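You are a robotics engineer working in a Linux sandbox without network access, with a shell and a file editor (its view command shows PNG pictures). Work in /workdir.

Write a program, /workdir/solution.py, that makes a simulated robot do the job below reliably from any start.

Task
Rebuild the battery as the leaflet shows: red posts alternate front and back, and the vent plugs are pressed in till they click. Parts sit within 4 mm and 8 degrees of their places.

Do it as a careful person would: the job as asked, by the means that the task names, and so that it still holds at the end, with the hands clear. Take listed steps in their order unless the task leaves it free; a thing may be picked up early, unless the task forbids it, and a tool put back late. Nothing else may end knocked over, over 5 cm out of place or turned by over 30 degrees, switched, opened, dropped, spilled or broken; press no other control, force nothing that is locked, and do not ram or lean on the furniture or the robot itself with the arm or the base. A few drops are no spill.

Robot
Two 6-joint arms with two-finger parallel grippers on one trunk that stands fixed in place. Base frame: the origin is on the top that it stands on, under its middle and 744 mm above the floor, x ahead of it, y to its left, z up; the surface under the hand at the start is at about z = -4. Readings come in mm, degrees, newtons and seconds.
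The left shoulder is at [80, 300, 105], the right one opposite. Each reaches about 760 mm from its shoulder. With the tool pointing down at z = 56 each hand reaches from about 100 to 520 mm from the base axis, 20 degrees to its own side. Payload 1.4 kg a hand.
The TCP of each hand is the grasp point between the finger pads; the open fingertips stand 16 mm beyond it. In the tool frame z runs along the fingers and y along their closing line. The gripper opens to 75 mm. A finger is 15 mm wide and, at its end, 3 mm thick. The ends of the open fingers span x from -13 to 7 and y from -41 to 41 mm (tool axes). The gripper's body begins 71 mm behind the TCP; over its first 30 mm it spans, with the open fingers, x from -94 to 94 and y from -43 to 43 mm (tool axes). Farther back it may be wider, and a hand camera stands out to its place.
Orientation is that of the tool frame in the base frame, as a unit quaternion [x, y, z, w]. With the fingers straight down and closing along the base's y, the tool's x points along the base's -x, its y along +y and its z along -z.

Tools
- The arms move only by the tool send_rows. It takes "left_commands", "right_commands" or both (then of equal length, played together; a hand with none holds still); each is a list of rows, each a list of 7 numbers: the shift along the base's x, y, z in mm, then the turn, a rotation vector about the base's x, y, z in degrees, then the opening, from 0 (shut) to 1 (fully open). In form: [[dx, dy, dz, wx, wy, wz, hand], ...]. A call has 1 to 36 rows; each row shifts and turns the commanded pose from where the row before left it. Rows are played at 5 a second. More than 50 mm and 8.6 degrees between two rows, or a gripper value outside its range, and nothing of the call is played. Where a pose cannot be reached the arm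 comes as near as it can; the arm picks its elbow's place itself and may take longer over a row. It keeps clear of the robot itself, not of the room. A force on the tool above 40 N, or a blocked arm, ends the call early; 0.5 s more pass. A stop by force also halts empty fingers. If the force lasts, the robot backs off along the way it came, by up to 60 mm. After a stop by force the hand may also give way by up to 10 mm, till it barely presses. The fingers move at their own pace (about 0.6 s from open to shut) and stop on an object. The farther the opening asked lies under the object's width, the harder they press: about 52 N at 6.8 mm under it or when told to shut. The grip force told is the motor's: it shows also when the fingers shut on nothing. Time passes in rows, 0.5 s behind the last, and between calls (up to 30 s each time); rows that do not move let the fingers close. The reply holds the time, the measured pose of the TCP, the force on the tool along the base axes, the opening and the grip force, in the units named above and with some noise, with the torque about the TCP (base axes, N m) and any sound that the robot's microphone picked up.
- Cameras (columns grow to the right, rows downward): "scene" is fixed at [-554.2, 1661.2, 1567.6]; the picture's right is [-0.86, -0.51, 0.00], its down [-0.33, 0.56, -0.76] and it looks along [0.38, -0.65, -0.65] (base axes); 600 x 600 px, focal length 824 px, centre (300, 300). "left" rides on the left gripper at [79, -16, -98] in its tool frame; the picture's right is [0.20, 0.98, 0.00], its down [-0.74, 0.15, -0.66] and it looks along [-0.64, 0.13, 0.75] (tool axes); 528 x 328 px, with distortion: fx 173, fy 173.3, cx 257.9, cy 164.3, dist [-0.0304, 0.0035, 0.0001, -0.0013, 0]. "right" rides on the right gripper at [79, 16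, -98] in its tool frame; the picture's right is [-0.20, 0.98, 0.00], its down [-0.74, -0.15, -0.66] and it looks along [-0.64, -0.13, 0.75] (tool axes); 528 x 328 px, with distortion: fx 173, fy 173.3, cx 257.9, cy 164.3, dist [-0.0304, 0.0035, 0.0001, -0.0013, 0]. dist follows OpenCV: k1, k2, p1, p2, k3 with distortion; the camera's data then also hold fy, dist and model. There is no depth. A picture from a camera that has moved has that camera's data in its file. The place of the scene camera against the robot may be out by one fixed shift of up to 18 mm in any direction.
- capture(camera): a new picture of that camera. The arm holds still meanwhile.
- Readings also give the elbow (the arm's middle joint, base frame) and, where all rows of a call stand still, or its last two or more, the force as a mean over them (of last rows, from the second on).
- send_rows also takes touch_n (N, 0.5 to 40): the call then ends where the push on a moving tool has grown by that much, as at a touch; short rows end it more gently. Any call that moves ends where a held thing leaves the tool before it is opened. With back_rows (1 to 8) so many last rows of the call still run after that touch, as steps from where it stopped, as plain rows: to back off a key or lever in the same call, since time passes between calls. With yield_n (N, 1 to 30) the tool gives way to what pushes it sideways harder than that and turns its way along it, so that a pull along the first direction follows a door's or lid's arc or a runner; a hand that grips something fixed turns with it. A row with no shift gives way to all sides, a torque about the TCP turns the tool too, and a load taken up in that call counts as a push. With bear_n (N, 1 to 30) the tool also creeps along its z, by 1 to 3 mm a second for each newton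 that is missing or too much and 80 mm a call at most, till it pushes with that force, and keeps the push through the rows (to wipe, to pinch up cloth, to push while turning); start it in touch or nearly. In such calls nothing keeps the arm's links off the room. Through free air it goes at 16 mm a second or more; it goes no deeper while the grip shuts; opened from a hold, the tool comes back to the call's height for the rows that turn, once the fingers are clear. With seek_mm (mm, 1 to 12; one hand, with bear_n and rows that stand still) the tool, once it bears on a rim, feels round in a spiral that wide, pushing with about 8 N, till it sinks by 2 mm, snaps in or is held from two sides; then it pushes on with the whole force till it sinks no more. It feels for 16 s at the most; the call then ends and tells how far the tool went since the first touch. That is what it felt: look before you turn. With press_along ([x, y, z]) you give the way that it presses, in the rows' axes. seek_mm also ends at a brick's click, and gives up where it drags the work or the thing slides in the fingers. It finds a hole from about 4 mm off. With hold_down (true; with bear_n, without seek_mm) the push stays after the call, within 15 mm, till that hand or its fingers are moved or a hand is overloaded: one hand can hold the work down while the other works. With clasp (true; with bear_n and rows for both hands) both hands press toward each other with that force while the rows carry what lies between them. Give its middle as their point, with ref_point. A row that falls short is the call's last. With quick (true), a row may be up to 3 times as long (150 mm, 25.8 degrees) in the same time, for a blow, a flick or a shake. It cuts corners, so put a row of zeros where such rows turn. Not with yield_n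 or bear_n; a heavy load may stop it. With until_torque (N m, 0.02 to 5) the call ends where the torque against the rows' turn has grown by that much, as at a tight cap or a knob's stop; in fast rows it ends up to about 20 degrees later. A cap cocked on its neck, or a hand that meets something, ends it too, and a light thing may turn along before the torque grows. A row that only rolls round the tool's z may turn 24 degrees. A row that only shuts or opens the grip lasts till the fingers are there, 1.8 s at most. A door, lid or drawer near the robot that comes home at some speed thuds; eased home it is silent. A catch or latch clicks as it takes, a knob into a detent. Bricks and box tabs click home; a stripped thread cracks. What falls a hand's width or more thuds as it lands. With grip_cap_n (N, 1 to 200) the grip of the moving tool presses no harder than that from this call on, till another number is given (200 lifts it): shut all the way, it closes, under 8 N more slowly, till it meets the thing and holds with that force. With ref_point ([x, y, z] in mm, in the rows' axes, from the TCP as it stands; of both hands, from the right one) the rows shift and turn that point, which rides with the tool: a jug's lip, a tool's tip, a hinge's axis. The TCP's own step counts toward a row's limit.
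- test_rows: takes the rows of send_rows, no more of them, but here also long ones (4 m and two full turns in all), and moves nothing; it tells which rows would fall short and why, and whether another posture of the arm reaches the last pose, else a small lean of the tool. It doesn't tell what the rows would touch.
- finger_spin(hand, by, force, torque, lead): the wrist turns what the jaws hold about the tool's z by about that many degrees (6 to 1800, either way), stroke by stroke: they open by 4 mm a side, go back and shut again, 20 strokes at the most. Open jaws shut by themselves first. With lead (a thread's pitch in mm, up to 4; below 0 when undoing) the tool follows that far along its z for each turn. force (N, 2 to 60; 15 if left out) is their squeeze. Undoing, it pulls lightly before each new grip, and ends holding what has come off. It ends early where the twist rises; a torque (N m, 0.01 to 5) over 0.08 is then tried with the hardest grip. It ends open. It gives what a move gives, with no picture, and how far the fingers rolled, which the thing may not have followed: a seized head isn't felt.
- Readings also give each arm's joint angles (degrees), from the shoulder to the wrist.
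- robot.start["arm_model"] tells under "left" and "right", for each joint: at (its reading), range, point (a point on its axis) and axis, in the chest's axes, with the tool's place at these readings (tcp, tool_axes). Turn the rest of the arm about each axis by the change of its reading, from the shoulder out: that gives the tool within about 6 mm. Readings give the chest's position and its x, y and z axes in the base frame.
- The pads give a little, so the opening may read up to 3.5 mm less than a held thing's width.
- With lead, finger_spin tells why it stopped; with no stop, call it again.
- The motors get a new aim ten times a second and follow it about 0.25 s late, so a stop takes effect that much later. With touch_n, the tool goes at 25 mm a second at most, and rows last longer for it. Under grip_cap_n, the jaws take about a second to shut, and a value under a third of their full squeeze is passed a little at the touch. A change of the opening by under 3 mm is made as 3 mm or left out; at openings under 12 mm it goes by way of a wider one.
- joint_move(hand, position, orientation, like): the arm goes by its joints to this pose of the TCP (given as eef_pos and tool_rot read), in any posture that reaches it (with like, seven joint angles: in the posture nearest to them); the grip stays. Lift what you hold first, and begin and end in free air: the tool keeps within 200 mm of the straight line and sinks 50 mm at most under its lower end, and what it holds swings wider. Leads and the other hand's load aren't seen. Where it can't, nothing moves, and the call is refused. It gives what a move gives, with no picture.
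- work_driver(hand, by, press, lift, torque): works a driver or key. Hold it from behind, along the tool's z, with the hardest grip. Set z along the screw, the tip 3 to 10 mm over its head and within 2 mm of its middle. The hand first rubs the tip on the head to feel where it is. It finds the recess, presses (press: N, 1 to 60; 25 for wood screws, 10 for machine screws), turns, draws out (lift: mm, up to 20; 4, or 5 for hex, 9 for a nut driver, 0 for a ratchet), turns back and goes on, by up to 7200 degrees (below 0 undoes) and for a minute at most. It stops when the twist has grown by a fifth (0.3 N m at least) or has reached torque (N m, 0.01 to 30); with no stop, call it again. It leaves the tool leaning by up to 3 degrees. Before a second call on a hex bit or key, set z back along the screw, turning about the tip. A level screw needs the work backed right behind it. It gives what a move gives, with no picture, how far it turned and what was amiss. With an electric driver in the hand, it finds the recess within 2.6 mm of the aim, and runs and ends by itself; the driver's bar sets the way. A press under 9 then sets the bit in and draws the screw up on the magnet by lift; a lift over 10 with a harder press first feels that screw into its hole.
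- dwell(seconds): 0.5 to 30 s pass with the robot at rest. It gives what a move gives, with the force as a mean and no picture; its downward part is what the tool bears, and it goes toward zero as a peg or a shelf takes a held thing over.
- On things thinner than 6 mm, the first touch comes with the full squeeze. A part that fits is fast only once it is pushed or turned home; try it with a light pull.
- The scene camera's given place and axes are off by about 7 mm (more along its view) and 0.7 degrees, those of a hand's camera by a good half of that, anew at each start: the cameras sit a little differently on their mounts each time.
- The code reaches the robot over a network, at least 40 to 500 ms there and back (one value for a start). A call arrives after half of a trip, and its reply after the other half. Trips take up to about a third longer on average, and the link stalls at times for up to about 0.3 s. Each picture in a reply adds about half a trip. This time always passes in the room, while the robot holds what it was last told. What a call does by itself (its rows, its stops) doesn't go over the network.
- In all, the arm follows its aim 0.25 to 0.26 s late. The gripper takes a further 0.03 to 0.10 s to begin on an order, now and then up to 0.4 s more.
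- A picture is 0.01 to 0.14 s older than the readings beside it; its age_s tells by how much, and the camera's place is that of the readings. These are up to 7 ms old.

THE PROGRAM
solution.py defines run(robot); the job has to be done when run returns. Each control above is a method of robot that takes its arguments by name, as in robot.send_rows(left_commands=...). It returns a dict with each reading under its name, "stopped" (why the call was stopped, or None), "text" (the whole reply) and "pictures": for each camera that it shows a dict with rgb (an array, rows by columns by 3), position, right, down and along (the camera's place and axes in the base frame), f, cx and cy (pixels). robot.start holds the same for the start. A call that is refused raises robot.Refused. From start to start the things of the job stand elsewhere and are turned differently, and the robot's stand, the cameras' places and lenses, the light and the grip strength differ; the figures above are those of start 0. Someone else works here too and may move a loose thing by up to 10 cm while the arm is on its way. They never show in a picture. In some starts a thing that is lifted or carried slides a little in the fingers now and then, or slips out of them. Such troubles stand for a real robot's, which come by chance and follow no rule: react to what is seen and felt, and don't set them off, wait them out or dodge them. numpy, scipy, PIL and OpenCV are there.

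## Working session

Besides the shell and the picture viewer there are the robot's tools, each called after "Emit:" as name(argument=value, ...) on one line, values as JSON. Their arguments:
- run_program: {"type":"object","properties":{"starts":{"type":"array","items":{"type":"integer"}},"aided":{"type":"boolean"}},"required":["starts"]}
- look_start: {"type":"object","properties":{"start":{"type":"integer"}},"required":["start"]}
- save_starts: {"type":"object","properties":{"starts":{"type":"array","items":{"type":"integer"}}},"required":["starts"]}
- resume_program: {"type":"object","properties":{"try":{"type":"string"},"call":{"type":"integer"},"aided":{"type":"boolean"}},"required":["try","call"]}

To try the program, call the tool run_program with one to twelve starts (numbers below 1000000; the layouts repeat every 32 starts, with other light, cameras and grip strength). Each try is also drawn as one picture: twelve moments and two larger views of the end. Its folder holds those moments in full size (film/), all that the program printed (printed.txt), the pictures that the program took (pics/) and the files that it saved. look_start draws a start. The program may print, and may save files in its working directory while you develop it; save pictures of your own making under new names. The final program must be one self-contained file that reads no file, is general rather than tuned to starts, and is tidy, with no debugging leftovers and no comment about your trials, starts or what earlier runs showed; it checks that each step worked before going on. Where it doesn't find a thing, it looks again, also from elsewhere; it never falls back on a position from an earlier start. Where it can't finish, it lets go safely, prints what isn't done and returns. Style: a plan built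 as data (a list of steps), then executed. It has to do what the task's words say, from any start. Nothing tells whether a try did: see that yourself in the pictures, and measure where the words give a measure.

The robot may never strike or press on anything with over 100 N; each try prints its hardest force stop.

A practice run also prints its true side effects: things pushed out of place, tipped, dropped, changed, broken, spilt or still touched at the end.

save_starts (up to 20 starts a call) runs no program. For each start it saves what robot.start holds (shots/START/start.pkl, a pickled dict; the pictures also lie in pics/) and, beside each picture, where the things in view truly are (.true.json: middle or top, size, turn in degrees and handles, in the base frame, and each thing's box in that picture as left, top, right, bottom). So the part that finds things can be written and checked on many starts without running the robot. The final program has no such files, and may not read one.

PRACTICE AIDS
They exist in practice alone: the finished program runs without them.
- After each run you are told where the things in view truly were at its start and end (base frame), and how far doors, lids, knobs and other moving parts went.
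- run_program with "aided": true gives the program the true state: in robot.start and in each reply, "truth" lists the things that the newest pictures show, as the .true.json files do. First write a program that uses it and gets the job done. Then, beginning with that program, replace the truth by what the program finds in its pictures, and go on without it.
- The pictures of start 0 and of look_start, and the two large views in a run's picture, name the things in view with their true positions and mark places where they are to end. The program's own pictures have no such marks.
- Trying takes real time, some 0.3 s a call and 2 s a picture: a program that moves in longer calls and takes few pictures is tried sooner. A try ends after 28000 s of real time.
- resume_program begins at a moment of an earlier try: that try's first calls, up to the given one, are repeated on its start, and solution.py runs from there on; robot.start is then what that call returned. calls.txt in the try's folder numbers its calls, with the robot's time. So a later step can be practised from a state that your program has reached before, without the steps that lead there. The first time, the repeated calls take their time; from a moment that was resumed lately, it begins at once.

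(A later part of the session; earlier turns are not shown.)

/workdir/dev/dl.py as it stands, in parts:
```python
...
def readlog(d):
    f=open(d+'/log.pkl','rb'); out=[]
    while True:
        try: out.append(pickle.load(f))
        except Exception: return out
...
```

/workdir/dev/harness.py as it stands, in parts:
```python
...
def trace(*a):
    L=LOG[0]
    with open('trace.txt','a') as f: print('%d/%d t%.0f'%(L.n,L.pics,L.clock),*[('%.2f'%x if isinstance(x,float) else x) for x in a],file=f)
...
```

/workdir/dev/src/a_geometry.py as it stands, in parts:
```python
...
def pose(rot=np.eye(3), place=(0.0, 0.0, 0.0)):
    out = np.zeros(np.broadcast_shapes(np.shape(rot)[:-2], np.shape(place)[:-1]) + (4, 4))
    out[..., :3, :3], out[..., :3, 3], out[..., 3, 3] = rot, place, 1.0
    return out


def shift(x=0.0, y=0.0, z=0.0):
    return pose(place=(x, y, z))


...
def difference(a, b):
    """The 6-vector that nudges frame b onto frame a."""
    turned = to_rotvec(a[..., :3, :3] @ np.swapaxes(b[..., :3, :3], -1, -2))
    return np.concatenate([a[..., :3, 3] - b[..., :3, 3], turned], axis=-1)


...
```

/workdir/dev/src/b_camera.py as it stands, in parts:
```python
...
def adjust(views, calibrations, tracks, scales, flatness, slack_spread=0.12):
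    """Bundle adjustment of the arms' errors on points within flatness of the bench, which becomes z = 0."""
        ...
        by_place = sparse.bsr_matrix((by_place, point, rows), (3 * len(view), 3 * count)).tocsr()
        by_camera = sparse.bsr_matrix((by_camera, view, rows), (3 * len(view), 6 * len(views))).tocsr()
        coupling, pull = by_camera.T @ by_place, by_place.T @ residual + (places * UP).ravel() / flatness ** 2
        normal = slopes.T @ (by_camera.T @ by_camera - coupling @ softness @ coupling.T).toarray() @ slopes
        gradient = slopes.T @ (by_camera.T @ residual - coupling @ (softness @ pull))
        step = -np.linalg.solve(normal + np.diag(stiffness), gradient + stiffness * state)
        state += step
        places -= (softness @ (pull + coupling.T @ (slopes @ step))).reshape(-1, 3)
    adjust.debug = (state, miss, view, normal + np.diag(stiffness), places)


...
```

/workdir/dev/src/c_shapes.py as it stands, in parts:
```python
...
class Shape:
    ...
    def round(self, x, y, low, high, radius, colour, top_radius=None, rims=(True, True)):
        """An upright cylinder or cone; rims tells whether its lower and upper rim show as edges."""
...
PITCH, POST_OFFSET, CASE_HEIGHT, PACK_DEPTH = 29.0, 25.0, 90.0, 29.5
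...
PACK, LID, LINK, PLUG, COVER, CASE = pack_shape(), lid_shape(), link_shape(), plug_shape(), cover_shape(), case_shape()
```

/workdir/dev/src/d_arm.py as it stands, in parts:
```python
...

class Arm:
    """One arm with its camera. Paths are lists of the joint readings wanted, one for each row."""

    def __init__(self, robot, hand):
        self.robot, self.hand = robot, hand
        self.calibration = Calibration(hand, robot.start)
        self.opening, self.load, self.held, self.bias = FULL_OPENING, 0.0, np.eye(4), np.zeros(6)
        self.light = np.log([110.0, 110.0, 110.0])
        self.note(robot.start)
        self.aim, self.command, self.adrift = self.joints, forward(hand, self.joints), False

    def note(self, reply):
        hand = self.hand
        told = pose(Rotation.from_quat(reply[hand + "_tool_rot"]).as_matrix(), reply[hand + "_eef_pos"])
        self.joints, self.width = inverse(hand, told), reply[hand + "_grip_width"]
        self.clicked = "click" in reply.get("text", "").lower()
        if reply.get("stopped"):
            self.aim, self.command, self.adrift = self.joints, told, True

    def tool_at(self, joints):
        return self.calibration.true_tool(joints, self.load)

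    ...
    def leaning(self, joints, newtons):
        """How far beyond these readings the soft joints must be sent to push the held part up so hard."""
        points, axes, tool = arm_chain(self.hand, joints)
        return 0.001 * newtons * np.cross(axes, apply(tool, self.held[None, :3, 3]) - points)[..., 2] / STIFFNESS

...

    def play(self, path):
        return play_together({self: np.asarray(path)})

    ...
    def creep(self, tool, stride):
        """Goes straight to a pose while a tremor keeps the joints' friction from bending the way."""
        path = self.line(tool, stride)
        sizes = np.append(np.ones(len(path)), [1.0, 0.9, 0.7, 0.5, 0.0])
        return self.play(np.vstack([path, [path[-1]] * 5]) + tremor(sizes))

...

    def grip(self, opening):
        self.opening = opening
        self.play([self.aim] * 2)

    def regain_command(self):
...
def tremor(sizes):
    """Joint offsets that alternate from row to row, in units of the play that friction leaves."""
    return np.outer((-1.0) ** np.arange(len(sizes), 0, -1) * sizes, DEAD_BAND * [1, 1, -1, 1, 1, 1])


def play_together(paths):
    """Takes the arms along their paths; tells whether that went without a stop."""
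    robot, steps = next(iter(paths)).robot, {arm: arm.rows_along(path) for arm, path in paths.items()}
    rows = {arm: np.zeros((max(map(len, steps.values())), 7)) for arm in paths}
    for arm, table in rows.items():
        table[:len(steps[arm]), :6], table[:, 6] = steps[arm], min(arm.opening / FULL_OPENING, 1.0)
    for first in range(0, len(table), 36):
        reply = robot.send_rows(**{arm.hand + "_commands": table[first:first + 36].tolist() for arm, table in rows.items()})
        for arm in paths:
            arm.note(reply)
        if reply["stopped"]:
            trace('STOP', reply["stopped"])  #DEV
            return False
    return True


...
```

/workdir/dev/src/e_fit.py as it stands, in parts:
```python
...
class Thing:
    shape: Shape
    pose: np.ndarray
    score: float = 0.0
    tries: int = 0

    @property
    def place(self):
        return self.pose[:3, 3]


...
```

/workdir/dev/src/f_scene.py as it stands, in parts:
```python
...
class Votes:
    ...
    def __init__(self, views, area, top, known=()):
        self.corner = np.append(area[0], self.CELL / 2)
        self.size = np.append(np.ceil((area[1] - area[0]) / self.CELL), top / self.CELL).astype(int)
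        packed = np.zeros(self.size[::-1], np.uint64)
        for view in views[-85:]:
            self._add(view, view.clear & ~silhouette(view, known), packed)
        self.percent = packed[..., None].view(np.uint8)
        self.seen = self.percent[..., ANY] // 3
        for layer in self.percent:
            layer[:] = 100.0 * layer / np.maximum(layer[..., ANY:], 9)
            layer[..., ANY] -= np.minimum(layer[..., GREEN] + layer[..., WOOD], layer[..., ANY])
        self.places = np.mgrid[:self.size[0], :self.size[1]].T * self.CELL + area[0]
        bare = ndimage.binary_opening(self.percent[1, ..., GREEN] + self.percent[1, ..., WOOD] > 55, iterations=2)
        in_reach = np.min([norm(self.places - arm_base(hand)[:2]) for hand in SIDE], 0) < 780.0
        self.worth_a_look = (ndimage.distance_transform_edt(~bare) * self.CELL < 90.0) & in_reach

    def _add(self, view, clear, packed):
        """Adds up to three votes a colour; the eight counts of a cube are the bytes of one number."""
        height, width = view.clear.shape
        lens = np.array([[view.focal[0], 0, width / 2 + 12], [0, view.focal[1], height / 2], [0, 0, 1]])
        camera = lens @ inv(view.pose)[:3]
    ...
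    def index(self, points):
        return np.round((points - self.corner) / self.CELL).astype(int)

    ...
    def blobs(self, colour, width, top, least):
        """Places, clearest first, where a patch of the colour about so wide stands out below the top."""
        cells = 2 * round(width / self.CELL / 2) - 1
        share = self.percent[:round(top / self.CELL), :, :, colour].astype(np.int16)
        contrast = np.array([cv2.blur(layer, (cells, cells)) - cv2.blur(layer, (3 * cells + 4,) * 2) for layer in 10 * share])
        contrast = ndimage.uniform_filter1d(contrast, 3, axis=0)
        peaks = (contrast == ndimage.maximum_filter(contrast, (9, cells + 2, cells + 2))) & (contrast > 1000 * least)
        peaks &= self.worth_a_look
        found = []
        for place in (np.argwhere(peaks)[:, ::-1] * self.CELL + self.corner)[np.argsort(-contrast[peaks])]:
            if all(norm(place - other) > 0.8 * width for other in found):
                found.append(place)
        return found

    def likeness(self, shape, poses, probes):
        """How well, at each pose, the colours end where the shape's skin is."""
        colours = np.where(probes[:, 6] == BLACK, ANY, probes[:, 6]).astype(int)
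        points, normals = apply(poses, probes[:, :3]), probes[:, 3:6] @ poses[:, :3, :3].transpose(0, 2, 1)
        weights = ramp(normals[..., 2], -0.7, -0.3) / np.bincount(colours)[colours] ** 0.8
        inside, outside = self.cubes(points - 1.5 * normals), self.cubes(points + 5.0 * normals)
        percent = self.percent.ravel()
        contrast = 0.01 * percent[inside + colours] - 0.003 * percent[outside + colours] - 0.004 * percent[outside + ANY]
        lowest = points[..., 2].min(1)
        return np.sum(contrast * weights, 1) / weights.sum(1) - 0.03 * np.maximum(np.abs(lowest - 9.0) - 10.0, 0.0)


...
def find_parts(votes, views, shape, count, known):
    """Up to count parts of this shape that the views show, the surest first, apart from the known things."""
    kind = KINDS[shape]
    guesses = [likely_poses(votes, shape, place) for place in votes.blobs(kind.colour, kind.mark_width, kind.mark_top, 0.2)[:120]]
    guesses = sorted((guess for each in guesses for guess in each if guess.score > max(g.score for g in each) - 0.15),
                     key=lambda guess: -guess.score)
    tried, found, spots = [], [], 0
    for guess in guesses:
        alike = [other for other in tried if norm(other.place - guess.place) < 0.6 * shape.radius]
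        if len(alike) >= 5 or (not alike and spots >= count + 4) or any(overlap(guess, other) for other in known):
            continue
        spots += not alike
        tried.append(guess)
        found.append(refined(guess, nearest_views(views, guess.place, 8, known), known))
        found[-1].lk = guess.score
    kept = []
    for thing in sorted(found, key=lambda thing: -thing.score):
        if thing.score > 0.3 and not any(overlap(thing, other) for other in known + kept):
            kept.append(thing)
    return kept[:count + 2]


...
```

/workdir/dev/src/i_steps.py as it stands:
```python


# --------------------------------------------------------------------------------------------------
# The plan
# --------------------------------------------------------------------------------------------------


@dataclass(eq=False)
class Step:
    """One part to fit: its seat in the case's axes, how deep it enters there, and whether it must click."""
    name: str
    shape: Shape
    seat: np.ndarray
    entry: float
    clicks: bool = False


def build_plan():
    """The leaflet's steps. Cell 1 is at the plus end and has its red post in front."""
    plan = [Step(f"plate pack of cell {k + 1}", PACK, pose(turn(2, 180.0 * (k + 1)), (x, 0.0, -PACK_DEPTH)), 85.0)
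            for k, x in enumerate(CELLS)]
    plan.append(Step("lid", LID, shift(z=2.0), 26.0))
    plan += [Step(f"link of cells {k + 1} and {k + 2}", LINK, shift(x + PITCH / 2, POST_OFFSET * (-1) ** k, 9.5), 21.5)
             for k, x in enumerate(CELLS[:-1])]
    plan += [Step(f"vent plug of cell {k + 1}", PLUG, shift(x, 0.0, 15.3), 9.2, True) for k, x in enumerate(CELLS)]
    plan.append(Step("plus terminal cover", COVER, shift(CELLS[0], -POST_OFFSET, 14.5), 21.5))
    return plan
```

```bash
cd /workdir/runs; grep -v settle 012_start16/trace.txt | cut -c1-150 | head -42; echo; grep -v settle 013_start16/trace.txt | grep -E "==|grasp|width|STOP|lifted|TEXT" | cut -c1-170 | head -44
```

```text
1/0 t4 == plate pack of cell 1 right 23.00 5.87 True
3/1 t12  look 0.79 [-0.7  0.7 -0.5 -0.1  0.3  0.4]
3/1 t12    truth lead plate pack [ 39.7 100.4 -35.0] 38.00 0 mine [ 39.1  99.7 -35.3]
5/1 t16  at grasp [ 1.4  0.6  3.3  0.4 -0.3 -0.0]
6/1 t17  width 23.90 [ 0.6  1.0  3.0  0.2 -0.1  0.0] 52.00
7/1 t19  lifted [ 0.2 -0.5 -1.5  0.7 -0.2 -0.0] [-7.1, -3.2, -6.8] [0.02, -0.05, -0.05]
9/2 t25  held 0.67 [ 2.8  0.4  1.8  1.4 -4.1 -0.2]
9/2 t25    truth lead plate pack [-72.5  -2.8  51.0] -83.00 1 mine [-72.5  -3.1  54.2]
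9/2 t25  base 0.59 [-0.8 -1.7 -0.5 -0.0 -0.0  0.1]
9/2 t25  offset [-2.1  1.3 -0.3 -2.5 -2.6 -0.2]
13/3 t32  held 0.66 [ 0.1 -0.0  1.6 -0.2  1.4  0.1]
13/3 t32    truth lead plate pack [-69.4  -2.1  55.0] -83.00 3 mine [-68.5  -1.1  56.7]
13/3 t32  base 0.59 [-0.2 -2.4 -0.5  0.2  0.1  0.0]
13/3 t32  offset [-0.4 -1.8  2.0 -0.7  2.0 -0.0]
17/3 t42  entered [ 1.3  0.0 -0.1 -0.1 -0.1 -0.0]
18/3 t44  down 33.94 [ 0.6  0.6  0.7  0.3 -0.2  0.1] [0.2, 0.3, -1.7]
21/4 t47  after 0.77 [ 0.8  1.9  2.5 -0.6  0.0  0.1]
21/4 t47    truth lead plate pack [-72.2   0.2 -29.0] -83.00 0 mine [-72.0   0.5 -29.8]
21/4 t47 == plate pack of cell 2 right 59.00 7.81 True
23/5 t50  look 0.74 [-1.1  1.0 -0.5  0.5  0.4  0.5]
23/5 t50    truth lead plate pack [  25.8 -163.8  -35.0] 20.00 0 mine [  25.1 -164.7  -35.6]
25/5 t54  at grasp [-0.7 -1.1 -1.1 -0.3  0.1  0.1]
26/5 t56  width 58.30 [-0.4 -1.0 -0.6 -0.2 -0.1  0.1] 52.10
27/5 t57  lifted [-0.2 -0.1 -1.8  0.3  0.1  0.1] [0.2, -1.8, -6.5] [0.04, -0.02, -0.02]
29/6 t61  held 0.76 [-1.9  0.8  0.3  0.9 -1.2  1.0]
29/6 t61    truth lead plate pack [-41.0  -8.6  60.0] 96.00 3 mine [-40.9  -7.3  59.4]
29/6 t61  base 0.59 [-0.8 -1.5  0.2 -0.4 -0.3 -0.1]
29/6 t61  offset [-6.4 -1.8  4.5 -0.6  1.3 -1.5]
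33/7 t68  held 0.76 [-0.2 -0.0  0.3  0.2 -0.1  0.2]
33/7 t68    truth lead plate pack [-39.0  -0.8  59.0] 97.00 3 mine [-39.3  -0.8  58.5]
33/7 t68  base 0.58 [-1.3 -0.7  0.2  0.6  0.3 -0.0]
33/7 t68  offset [ 1.2 -3.9  2.8 -1.7 -0.2 -0.7]
37/7 t78  entered [ 0.9  0.6  0.8  0.1 -0.2 -0.1]
38/7 t81  down 11.30 [ 1.1  0.2  2.5  0.3 -0.2 -0.1] [-0.7, 0.3, -3.4]
41/8 t85  after 0.78 [-0.2 -0.5  2.9  0.4 -0.1  0.5]
41/8 t85    truth lead plate pack [-43.3  -2.3 -29.0] 97.00 0 mine [-42.9  -1.7 -28.4]
41/8 t85 == plate pack of cell 3 right 23.00 5.69 True
43/9 t88  look 0.74 [-0.1  1.0  0.2 -0.3 -0.2  0.2]
43/9 t88    truth lead plate pack [-212.3   40.4  -27.0] -37.00 0 mine [-213.6   40.4  -26.6]
47/9 t97  at grasp [-0.5 -0.7 -0.5 -0.4  0.3 -0.1]
48/9 t98  width 23.90 [ 0.1 -1.3 -0.7 -0.6 -0.1 -0.2] 52.00
49/9 t100  lifted [ 0.0  0.0 -1.7 -0.5  0.3  0.1] [-3.0, -6.7, -7.0] [0.04, -0.04, 0.01]

1/0 t4 == plate pack of cell 1 right 23.00 5.74 True
6/1 t19  at grasp [ 0.4  0.6  1.5  0.1 -0.2 -0.1]
7/1 t20  width 23.90 [-0.0  0.8  1.4  0.1 -0.2 -0.1] 51.80
8/1 t22 STOP stopped in row 3 (right hand): the held thing left the tool; the commanded pose is now the measured one
8/1 t22  lifted [0.0 0.0 0.0 0.0 0.0 0.0] [1.0, 0.5, 0.0] [-0.02, -0.01, 0.03]
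21/4 t48 == plate pack of cell 2 left 23.00 8.93 True
28/5 t69  at grasp [ 0.9 -0.6  2.3 -0.1 -0.1  0.0]
29/5 t71  width 23.90 [ 0.3 -0.9  2.6 -0.2  0.0 -0.2] 51.80
30/5 t72  lifted [-0.0 -1.4 -0.2  1.1  0.0  0.0] [-0.2, 0.1, -7.2] [-0.09, -0.01, -0.02]
43/8 t98 == plate pack of cell 3 right 23.00 5.58 True
50/9 t119  at grasp [-0.4  2.2  1.6  0.5 -0.4  0.1]
51/9 t120  width 23.90 [-0.4  0.8  1.2  0.3 -0.1  0.1] 51.60
52/9 t122  lifted [-0.0  0.6 -2.6  0.8 -0.0 -0.0] [-4.2, -7.7, -6.9] [0.09, 0.0, 0.06]
65/12 t146 == plate pack of cell 4 right 23.00 5.68 True
71/13 t161  at grasp [-0.6  0.6  2.9  0.5 -0.3  0.1]
72/13 t162  width 23.90 [-0.2  1.3  2.9  0.6 -0.2  0.1] 52.20
73/13 t163  lifted [-0.2 -0.0 -2.3  0.2  0.2 -0.0] [-1.8, -9.9, -7.2] [0.13, 0.0, 0.06]
85/16 t188 == plate pack of cell 5 left 59.00 10.53 True
92/17 t206  at grasp [ 2.3 -0.2  3.8 -0.1 -0.5  0.1]
93/17 t208  width 58.30 [ 2.3 -0.1  3.8  0.1 -0.8  0.1] 51.70
94/17 t209  lifted [-0.0 -0.7 -0.7  0.2 -0.4  0.0] [0.1, -0.1, -2.7] [0.0, 0.0, 0.01]
95/17 t210 STOP stopped in row 1 (left hand): the held thing left the tool; the commanded pose is now the measured one
109/20 t240 == plate pack of cell 6 left 23.00 0.95 False
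115/21 t256  at grasp [ 0.1 -0.2  4.5 -0.3 -0.4  0.1]
116/21 t258  width 23.60 [ 0.3 -0.3  4.3 -0.3 -0.5  0.1] 52.60
117/21 t259  lifted [-0.1  0.2 -2.2  1.2 -0.9 -0.1] [-5.2, 0.3, -8.5] [-0.02, -0.1, 0.01]
130/24 t283 == plate pack of cell 6 right 23.00 4.10 True
137/25 t304  at grasp [ 0.2  2.0  1.4  0.6 -0.3  0.0]
138/25 t305  width 23.90 [-0.1  0.9  1.7  0.2  0.1 -0.0] 52.20
139/25 t306  lifted [-0.0 -0.8 -1.4  0.7 -0.1 -0.0] [0.3, -2.7, -5.3] [0.09, 0.05, 0.05]
152/28 t332 == lid right 46.00 3.55 True
158/29 t344  at grasp [ 1.8  0.4  3.4 -0.1 -0.6 -0.0]
159/29 t345  width 45.00 [ 1.8  0.3  3.4 -0.2 -0.6 -0.2] 51.70
160/29 t346  lifted [-0.1 -1.1 -1.8  0.3  0.0  0.0] [-1.8, 1.4, -2.8] [0.0, -0.06, 0.02]
173/32 t372 == link of cells 1 and 2 right 16.00 4.75 False
179/33 t385  at grasp [-1.4 -0.6  1.1  0.0  0.2  0.1]
180/33 t386  width 14.90 [-1.5 -0.5  1.1  0.0  0.2  0.1] 51.50
181/33 t388  lifted [-0.0 -1.0 -0.6  0.9  0.1 -0.1] [-0.5, -0.8, -2.2] [0.05, -0.05, 0.01]
193/36 t410 == link of cells 1 and 2 left 16.00 5.83 True
200/37 t434  at grasp [-0.0 -1.3  2.7 -0.3  0.0 -0.1]
201/37 t435  width 14.90 [-0.1 -1.3  2.7 -0.3  0.0 -0.1] 51.20
202/37 t436  lifted [-0.1 -1.2 -1.5  0.7  0.1  0.2] [0.3, 0.8, -2.7] [-0.06, -0.01, 0.01]
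214/40 t459 == link of cells 2 and 3 right 16.00 5.07 True
219/41 t476  at grasp [ 2.2  0.6  0.5  0.2 -0.4 -0.4]
```

```bash
cd /workdir/dev; mkdir -p old; mv ba0.py cov.py dims*.py e?.py exlib.py fit0.py k*.py listall.py o1 o2 par.py t?.py vis0.py surv0.py old/ 2>/dev/null; cp -r src old/src3
python3 - <<'EOF'
import re
def sub(f,a,b,n=1):
    s=open(f).read(); assert a in s,(f,a); open(f,'w').write(s.replace(a,b,n))
f='src/i_steps.py'
sub(f,'shift(z=2.0), 26.0','shift(z=8.0), 26.0'); sub(f,'9.5), 21.5)','15.5), 15.5)'); sub(f,'15.3), 9.2','21.3), 9.2'); sub(f,'14.5), 21.5))','20.5), 15.5))')
f='src/d_arm.py'
sub(f,'class Arm:','class Mishap(Exception):\n    """Something did not go as planned."""\n\n\nclass Arm:')
sub(f,"        self.light = np.log([110.0, 110.0, 110.0])\n","        self.light, self.clicked = np.log([110.0, 110.0, 110.0]), False\n")
sub(f,'self.clicked = "click" in','self.clicked |= "click" in')
sub(f,'''    def play(self, path):
        return play_together({self: np.asarray(path)})''','''    def play(self, path, **options):
        play_together({self: np.asarray(path)}, **options)''')
sub(f,"        return self.play(np.vstack([path, [path[-1]] * 5]) + tremor(sizes))","        self.play(np.vstack([path, [path[-1]] * 5]) + tremor(sizes))")
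sub(f,'[1.0, 0.9, 0.7, 0.5, 0.0])','[1.5, 1.3, 1.0, 0.7, 0.0])')
sub(f,'''    def grip(self, opening):
        self.opening = opening
        self.play([self.aim] * 2)
''','''    def grip(self, opening, newtons=200.0):
        self.opening = opening
        self.play([self.aim] * 2, grip_cap_n=newtons)

    def press(self, newtons):
        """Pushes the held part straight down, by degrees up to this force, and eases off at a click."""
        rest = self.aim
        for force in np.linspace(0.0, newtons, round(newtons / 6.0) + 1)[1:]:
            self.play(rest + self.leaning(rest, -force) + tremor([1.0, 1.0, 0.0]))
            trace('   press', force, difference(self.tool, self.tool_at(rest)), self.robot.last[self.hand + '_wrist_force'], self.clicked)  #DEV
            if self.clicked:
                break
        self.play(np.linspace(self.aim, rest, 4)[1:])
''')
sub(f,'''def play_together(paths):
    """Takes the arms along their paths; tells whether that went without a stop."""''','''def play_together(paths, **options):
    """Takes the arms along their paths."""''')
sub(f,'''        reply = robot.send_rows(**{arm.hand + "_commands": table[first:first + 36].tolist() for arm, table in rows.items()})
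''','''        commands = {arm.hand + "_commands": table[first:first + 36].tolist() for arm, table in rows.items()}
        reply = robot.send_rows(**commands, **options)
''')
sub(f,'''            trace('STOP', reply["stopped"])  #DEV
            return False
    return True
''','''            raise Mishap(reply["stopped"])
''')
f='src/e_fit.py'
sub(f,'    tries: int = 0\n','    failures: list = field(default_factory=list)\n')
f='src/f_scene.py'
sub(f,"        found[-1].lk = guess.score\n","        found[-1].lk = guess.score  #DEV\n")
sub(f,'''* self.CELL < 90.0) & in_reach
''','''* self.CELL < 90.0) & in_reach
        self.floor = np.zeros(bare.shape)
        for case in (thing for thing in known if thing.shape is CASE):
            local = (self.places - case.place[:2]) @ case.pose[:2, :2]
            self.floor[(np.abs(local) < CASE.high[:2]).all(-1)] = CASE_HEIGHT + 5.0
''')
sub(f,'''        share = self.percent[:round(top / self.CELL), :, :, colour].astype(np.int16)
''','''        share = self.percent[:round((top + self.floor.max()) / self.CELL), :, :, colour].astype(np.int16)
''')
sub(f,'''        peaks &= self.worth_a_look
''','''        heights = self.CELL * np.arange(len(peaks))[:, None, None]
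        peaks &= self.worth_a_look & (heights >= self.floor) & (heights < self.floor + top)
''')
sub(f,'''        lowest = points[..., 2].min(1)
''','''        column, row, _ = np.clip(self.index(poses[:, :3, 3]), 0, self.size - 1).T
        lowest = points[..., 2].min(1) - self.floor[row, column]
''')
f='src/b_camera.py'
sub(f,"    adjust.debug = (state, miss, view, normal + np.diag(stiffness), places)\n","    adjust.debug = (state, miss, view, normal + np.diag(stiffness), places)  #DEV\n")
EOF
grep -n "text" /workdir/dev/harness.py; python3 - <<'EOF'
import sys; sys.path.insert(0,'/workdir/dev')
from dl import *
L=readlog('/workdir/runs/013_start16')
for k in (7,8,9): print(L[k][0],L[k][2]['text'][:900],'\n')
print([k for k in L[8][2]])
print({t['name'] for n,kw,r in L for t in r.get('truth') or []})
EOF
```

```text
19:            for line in r.get('text','').splitlines():
send_rows clock: 19.9
left_eef_pos: [135.7, 579.3, 228.1]
left_tool_rot: [-0.599, 0.782, 0.106, 0.135]
left_wrist_force: [-0.9, -3.0, -2.7]
left_mean force: [-0.49, -2.77, -2.67]
left_wrist_torque: [0.02, 0.06, -0.03]
left_grip_width: 75.0
left_grip_force: 0.0
left_joint angles: [-74.7, -0.4, 0.0, 80.8, 79.9, 90.3, 0.2]
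left_elbow: [64.9, 316.8, 368.9]
right_eef_pos: [380.1, -115.9, 64.3]
right_tool_rot: [0.877, -0.447, -0.162, -0.073]
right_wrist_force: [1.7, 0.7, 0.7]
right_mean force: [-0.31, 0.34, 0.69]
right_wrist_torque: [0.01, 0.05, 0.0]
right_grip_width: 23.9
right_grip_force: 51.8
right_joint angles: [27.4, 24.7, 0.0, 87.2, 72.4, 69.9, -99.4]
right_elbow: [176.1, -240.2, 344.9]
right joints allow a turn about the tool's z of: [230.0, -10.0]
chest position: [-0.1, 0.0, 105.1]
chest axes: [[1.0, 0.0, 0.0], [0.0, 1.0, 0.0], [0.0, 0.0, 1.0]] 

send_rows clock: 21.8
left_eef_pos: [135.9, 579.2, 228.1]
left_tool_rot: [-0.599, 0.782, 0.106, 0.135]
left_wrist_force: [0.0, 0.1, -0.1]
left_wrist_torque: [-0.01, -0.04, 0.02]
left_grip_width: 75.0
left_grip_force: 0.0
left_joint angles: [-74.6, -0.4, 0.0, 80.8, 79.9, 90.4, 0.2]
left_elbow: [64.9, 316.8, 368.9]
right_eef_pos: [381.7, -114.9, 98.6]
right_tool_rot: [0.877, -0.446, -0.159, -0.077]
right_wrist_force: [1.0, 0.5, 0.0]
right_wrist_torque: [-0.02, -0.01, 0.03]
right_grip_width: 0.0
right_grip_force: 40.4
right_joint angles: [27.4, 24.0, 0.0, 80.4, 79.3, 69.9, -99.4]
right_elbow: [172.9, -240.9, 346.1]
right joints allow a turn about the tool's z of: [230.0, -10.0]
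chest position: [-0.1, 0.0, 105.1]
chest axes: [[1.0, 0.0, 0.0], [0.0, 1.0, 0.0], [0.0, 0.0, 1.0]]
stopped in row 3 (right hand): the held thing left the tool; the commanded pose is now the measured one 

send_rows clock: 27.8
left_eef_pos: [135.9, 579.2, 228.1]
left_tool_rot: [-0.599, 0.782, 0.106, 0.135]
left_wrist_force: [0.8, 0.1, -0.4]
left_wrist_torque: [-0.02, 0.03, 0.02]
left_grip_width: 75.0
left_grip_force: 0.0
left_joint angles: [-74.6, -0.4, 0.0, 80.8, 79.9, 90.4, 0.2]
left_elbow: [64.9, 316.8, 368.9]
right_eef_pos: [272.4, -7.7, 181.7]
right_tool_rot: [-0.037, 0.982, 0.028, 0.181]
right_wrist_force: [3.1, 3.2, 1.7]
right_wrist_torque: [-0.02, 0.07, 0.03]
right_grip_width: 0.0
right_grip_force: 39.7
right_joint angles: [55.5, 13.1, 0.0, 76.4, 75.1, 104.7, 49.2]
right_elbow: [105.1, -233.8, 362.0]
right joints allow a turn about the tool's z of: [70.0, -180.0]
chest position: [-0.1, 0.0, 105.1]
chest axes: [[1.0, 0.0, 0.0], [0.0, 1.0, 0.0], [0.0, 0.0, 1.0]] 

['stopped', 'text', 'clock', 'left_eef_pos', 'left_tool_rot', 'left_wrist_force', 'left_wrist_torque', 'left_grip_width', 'left_grip_force', 'left_joint angles', 'left_elbow', 'right_eef_pos', 'right_tool_rot', 'right_wrist_force', 'right_wrist_torque', 'right_grip_width', 'right_grip_force', 'right_joint angles', 'right_elbow', "right joints allow a turn about the tool's z of", 'chest position', 'chest axes', 'stopped in row 3 (right hand)', 'truth', 'pictures']
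{'battery lid', 'lead link', 'lead plate pack', 'vent plug', 'plus terminal cover'}
```

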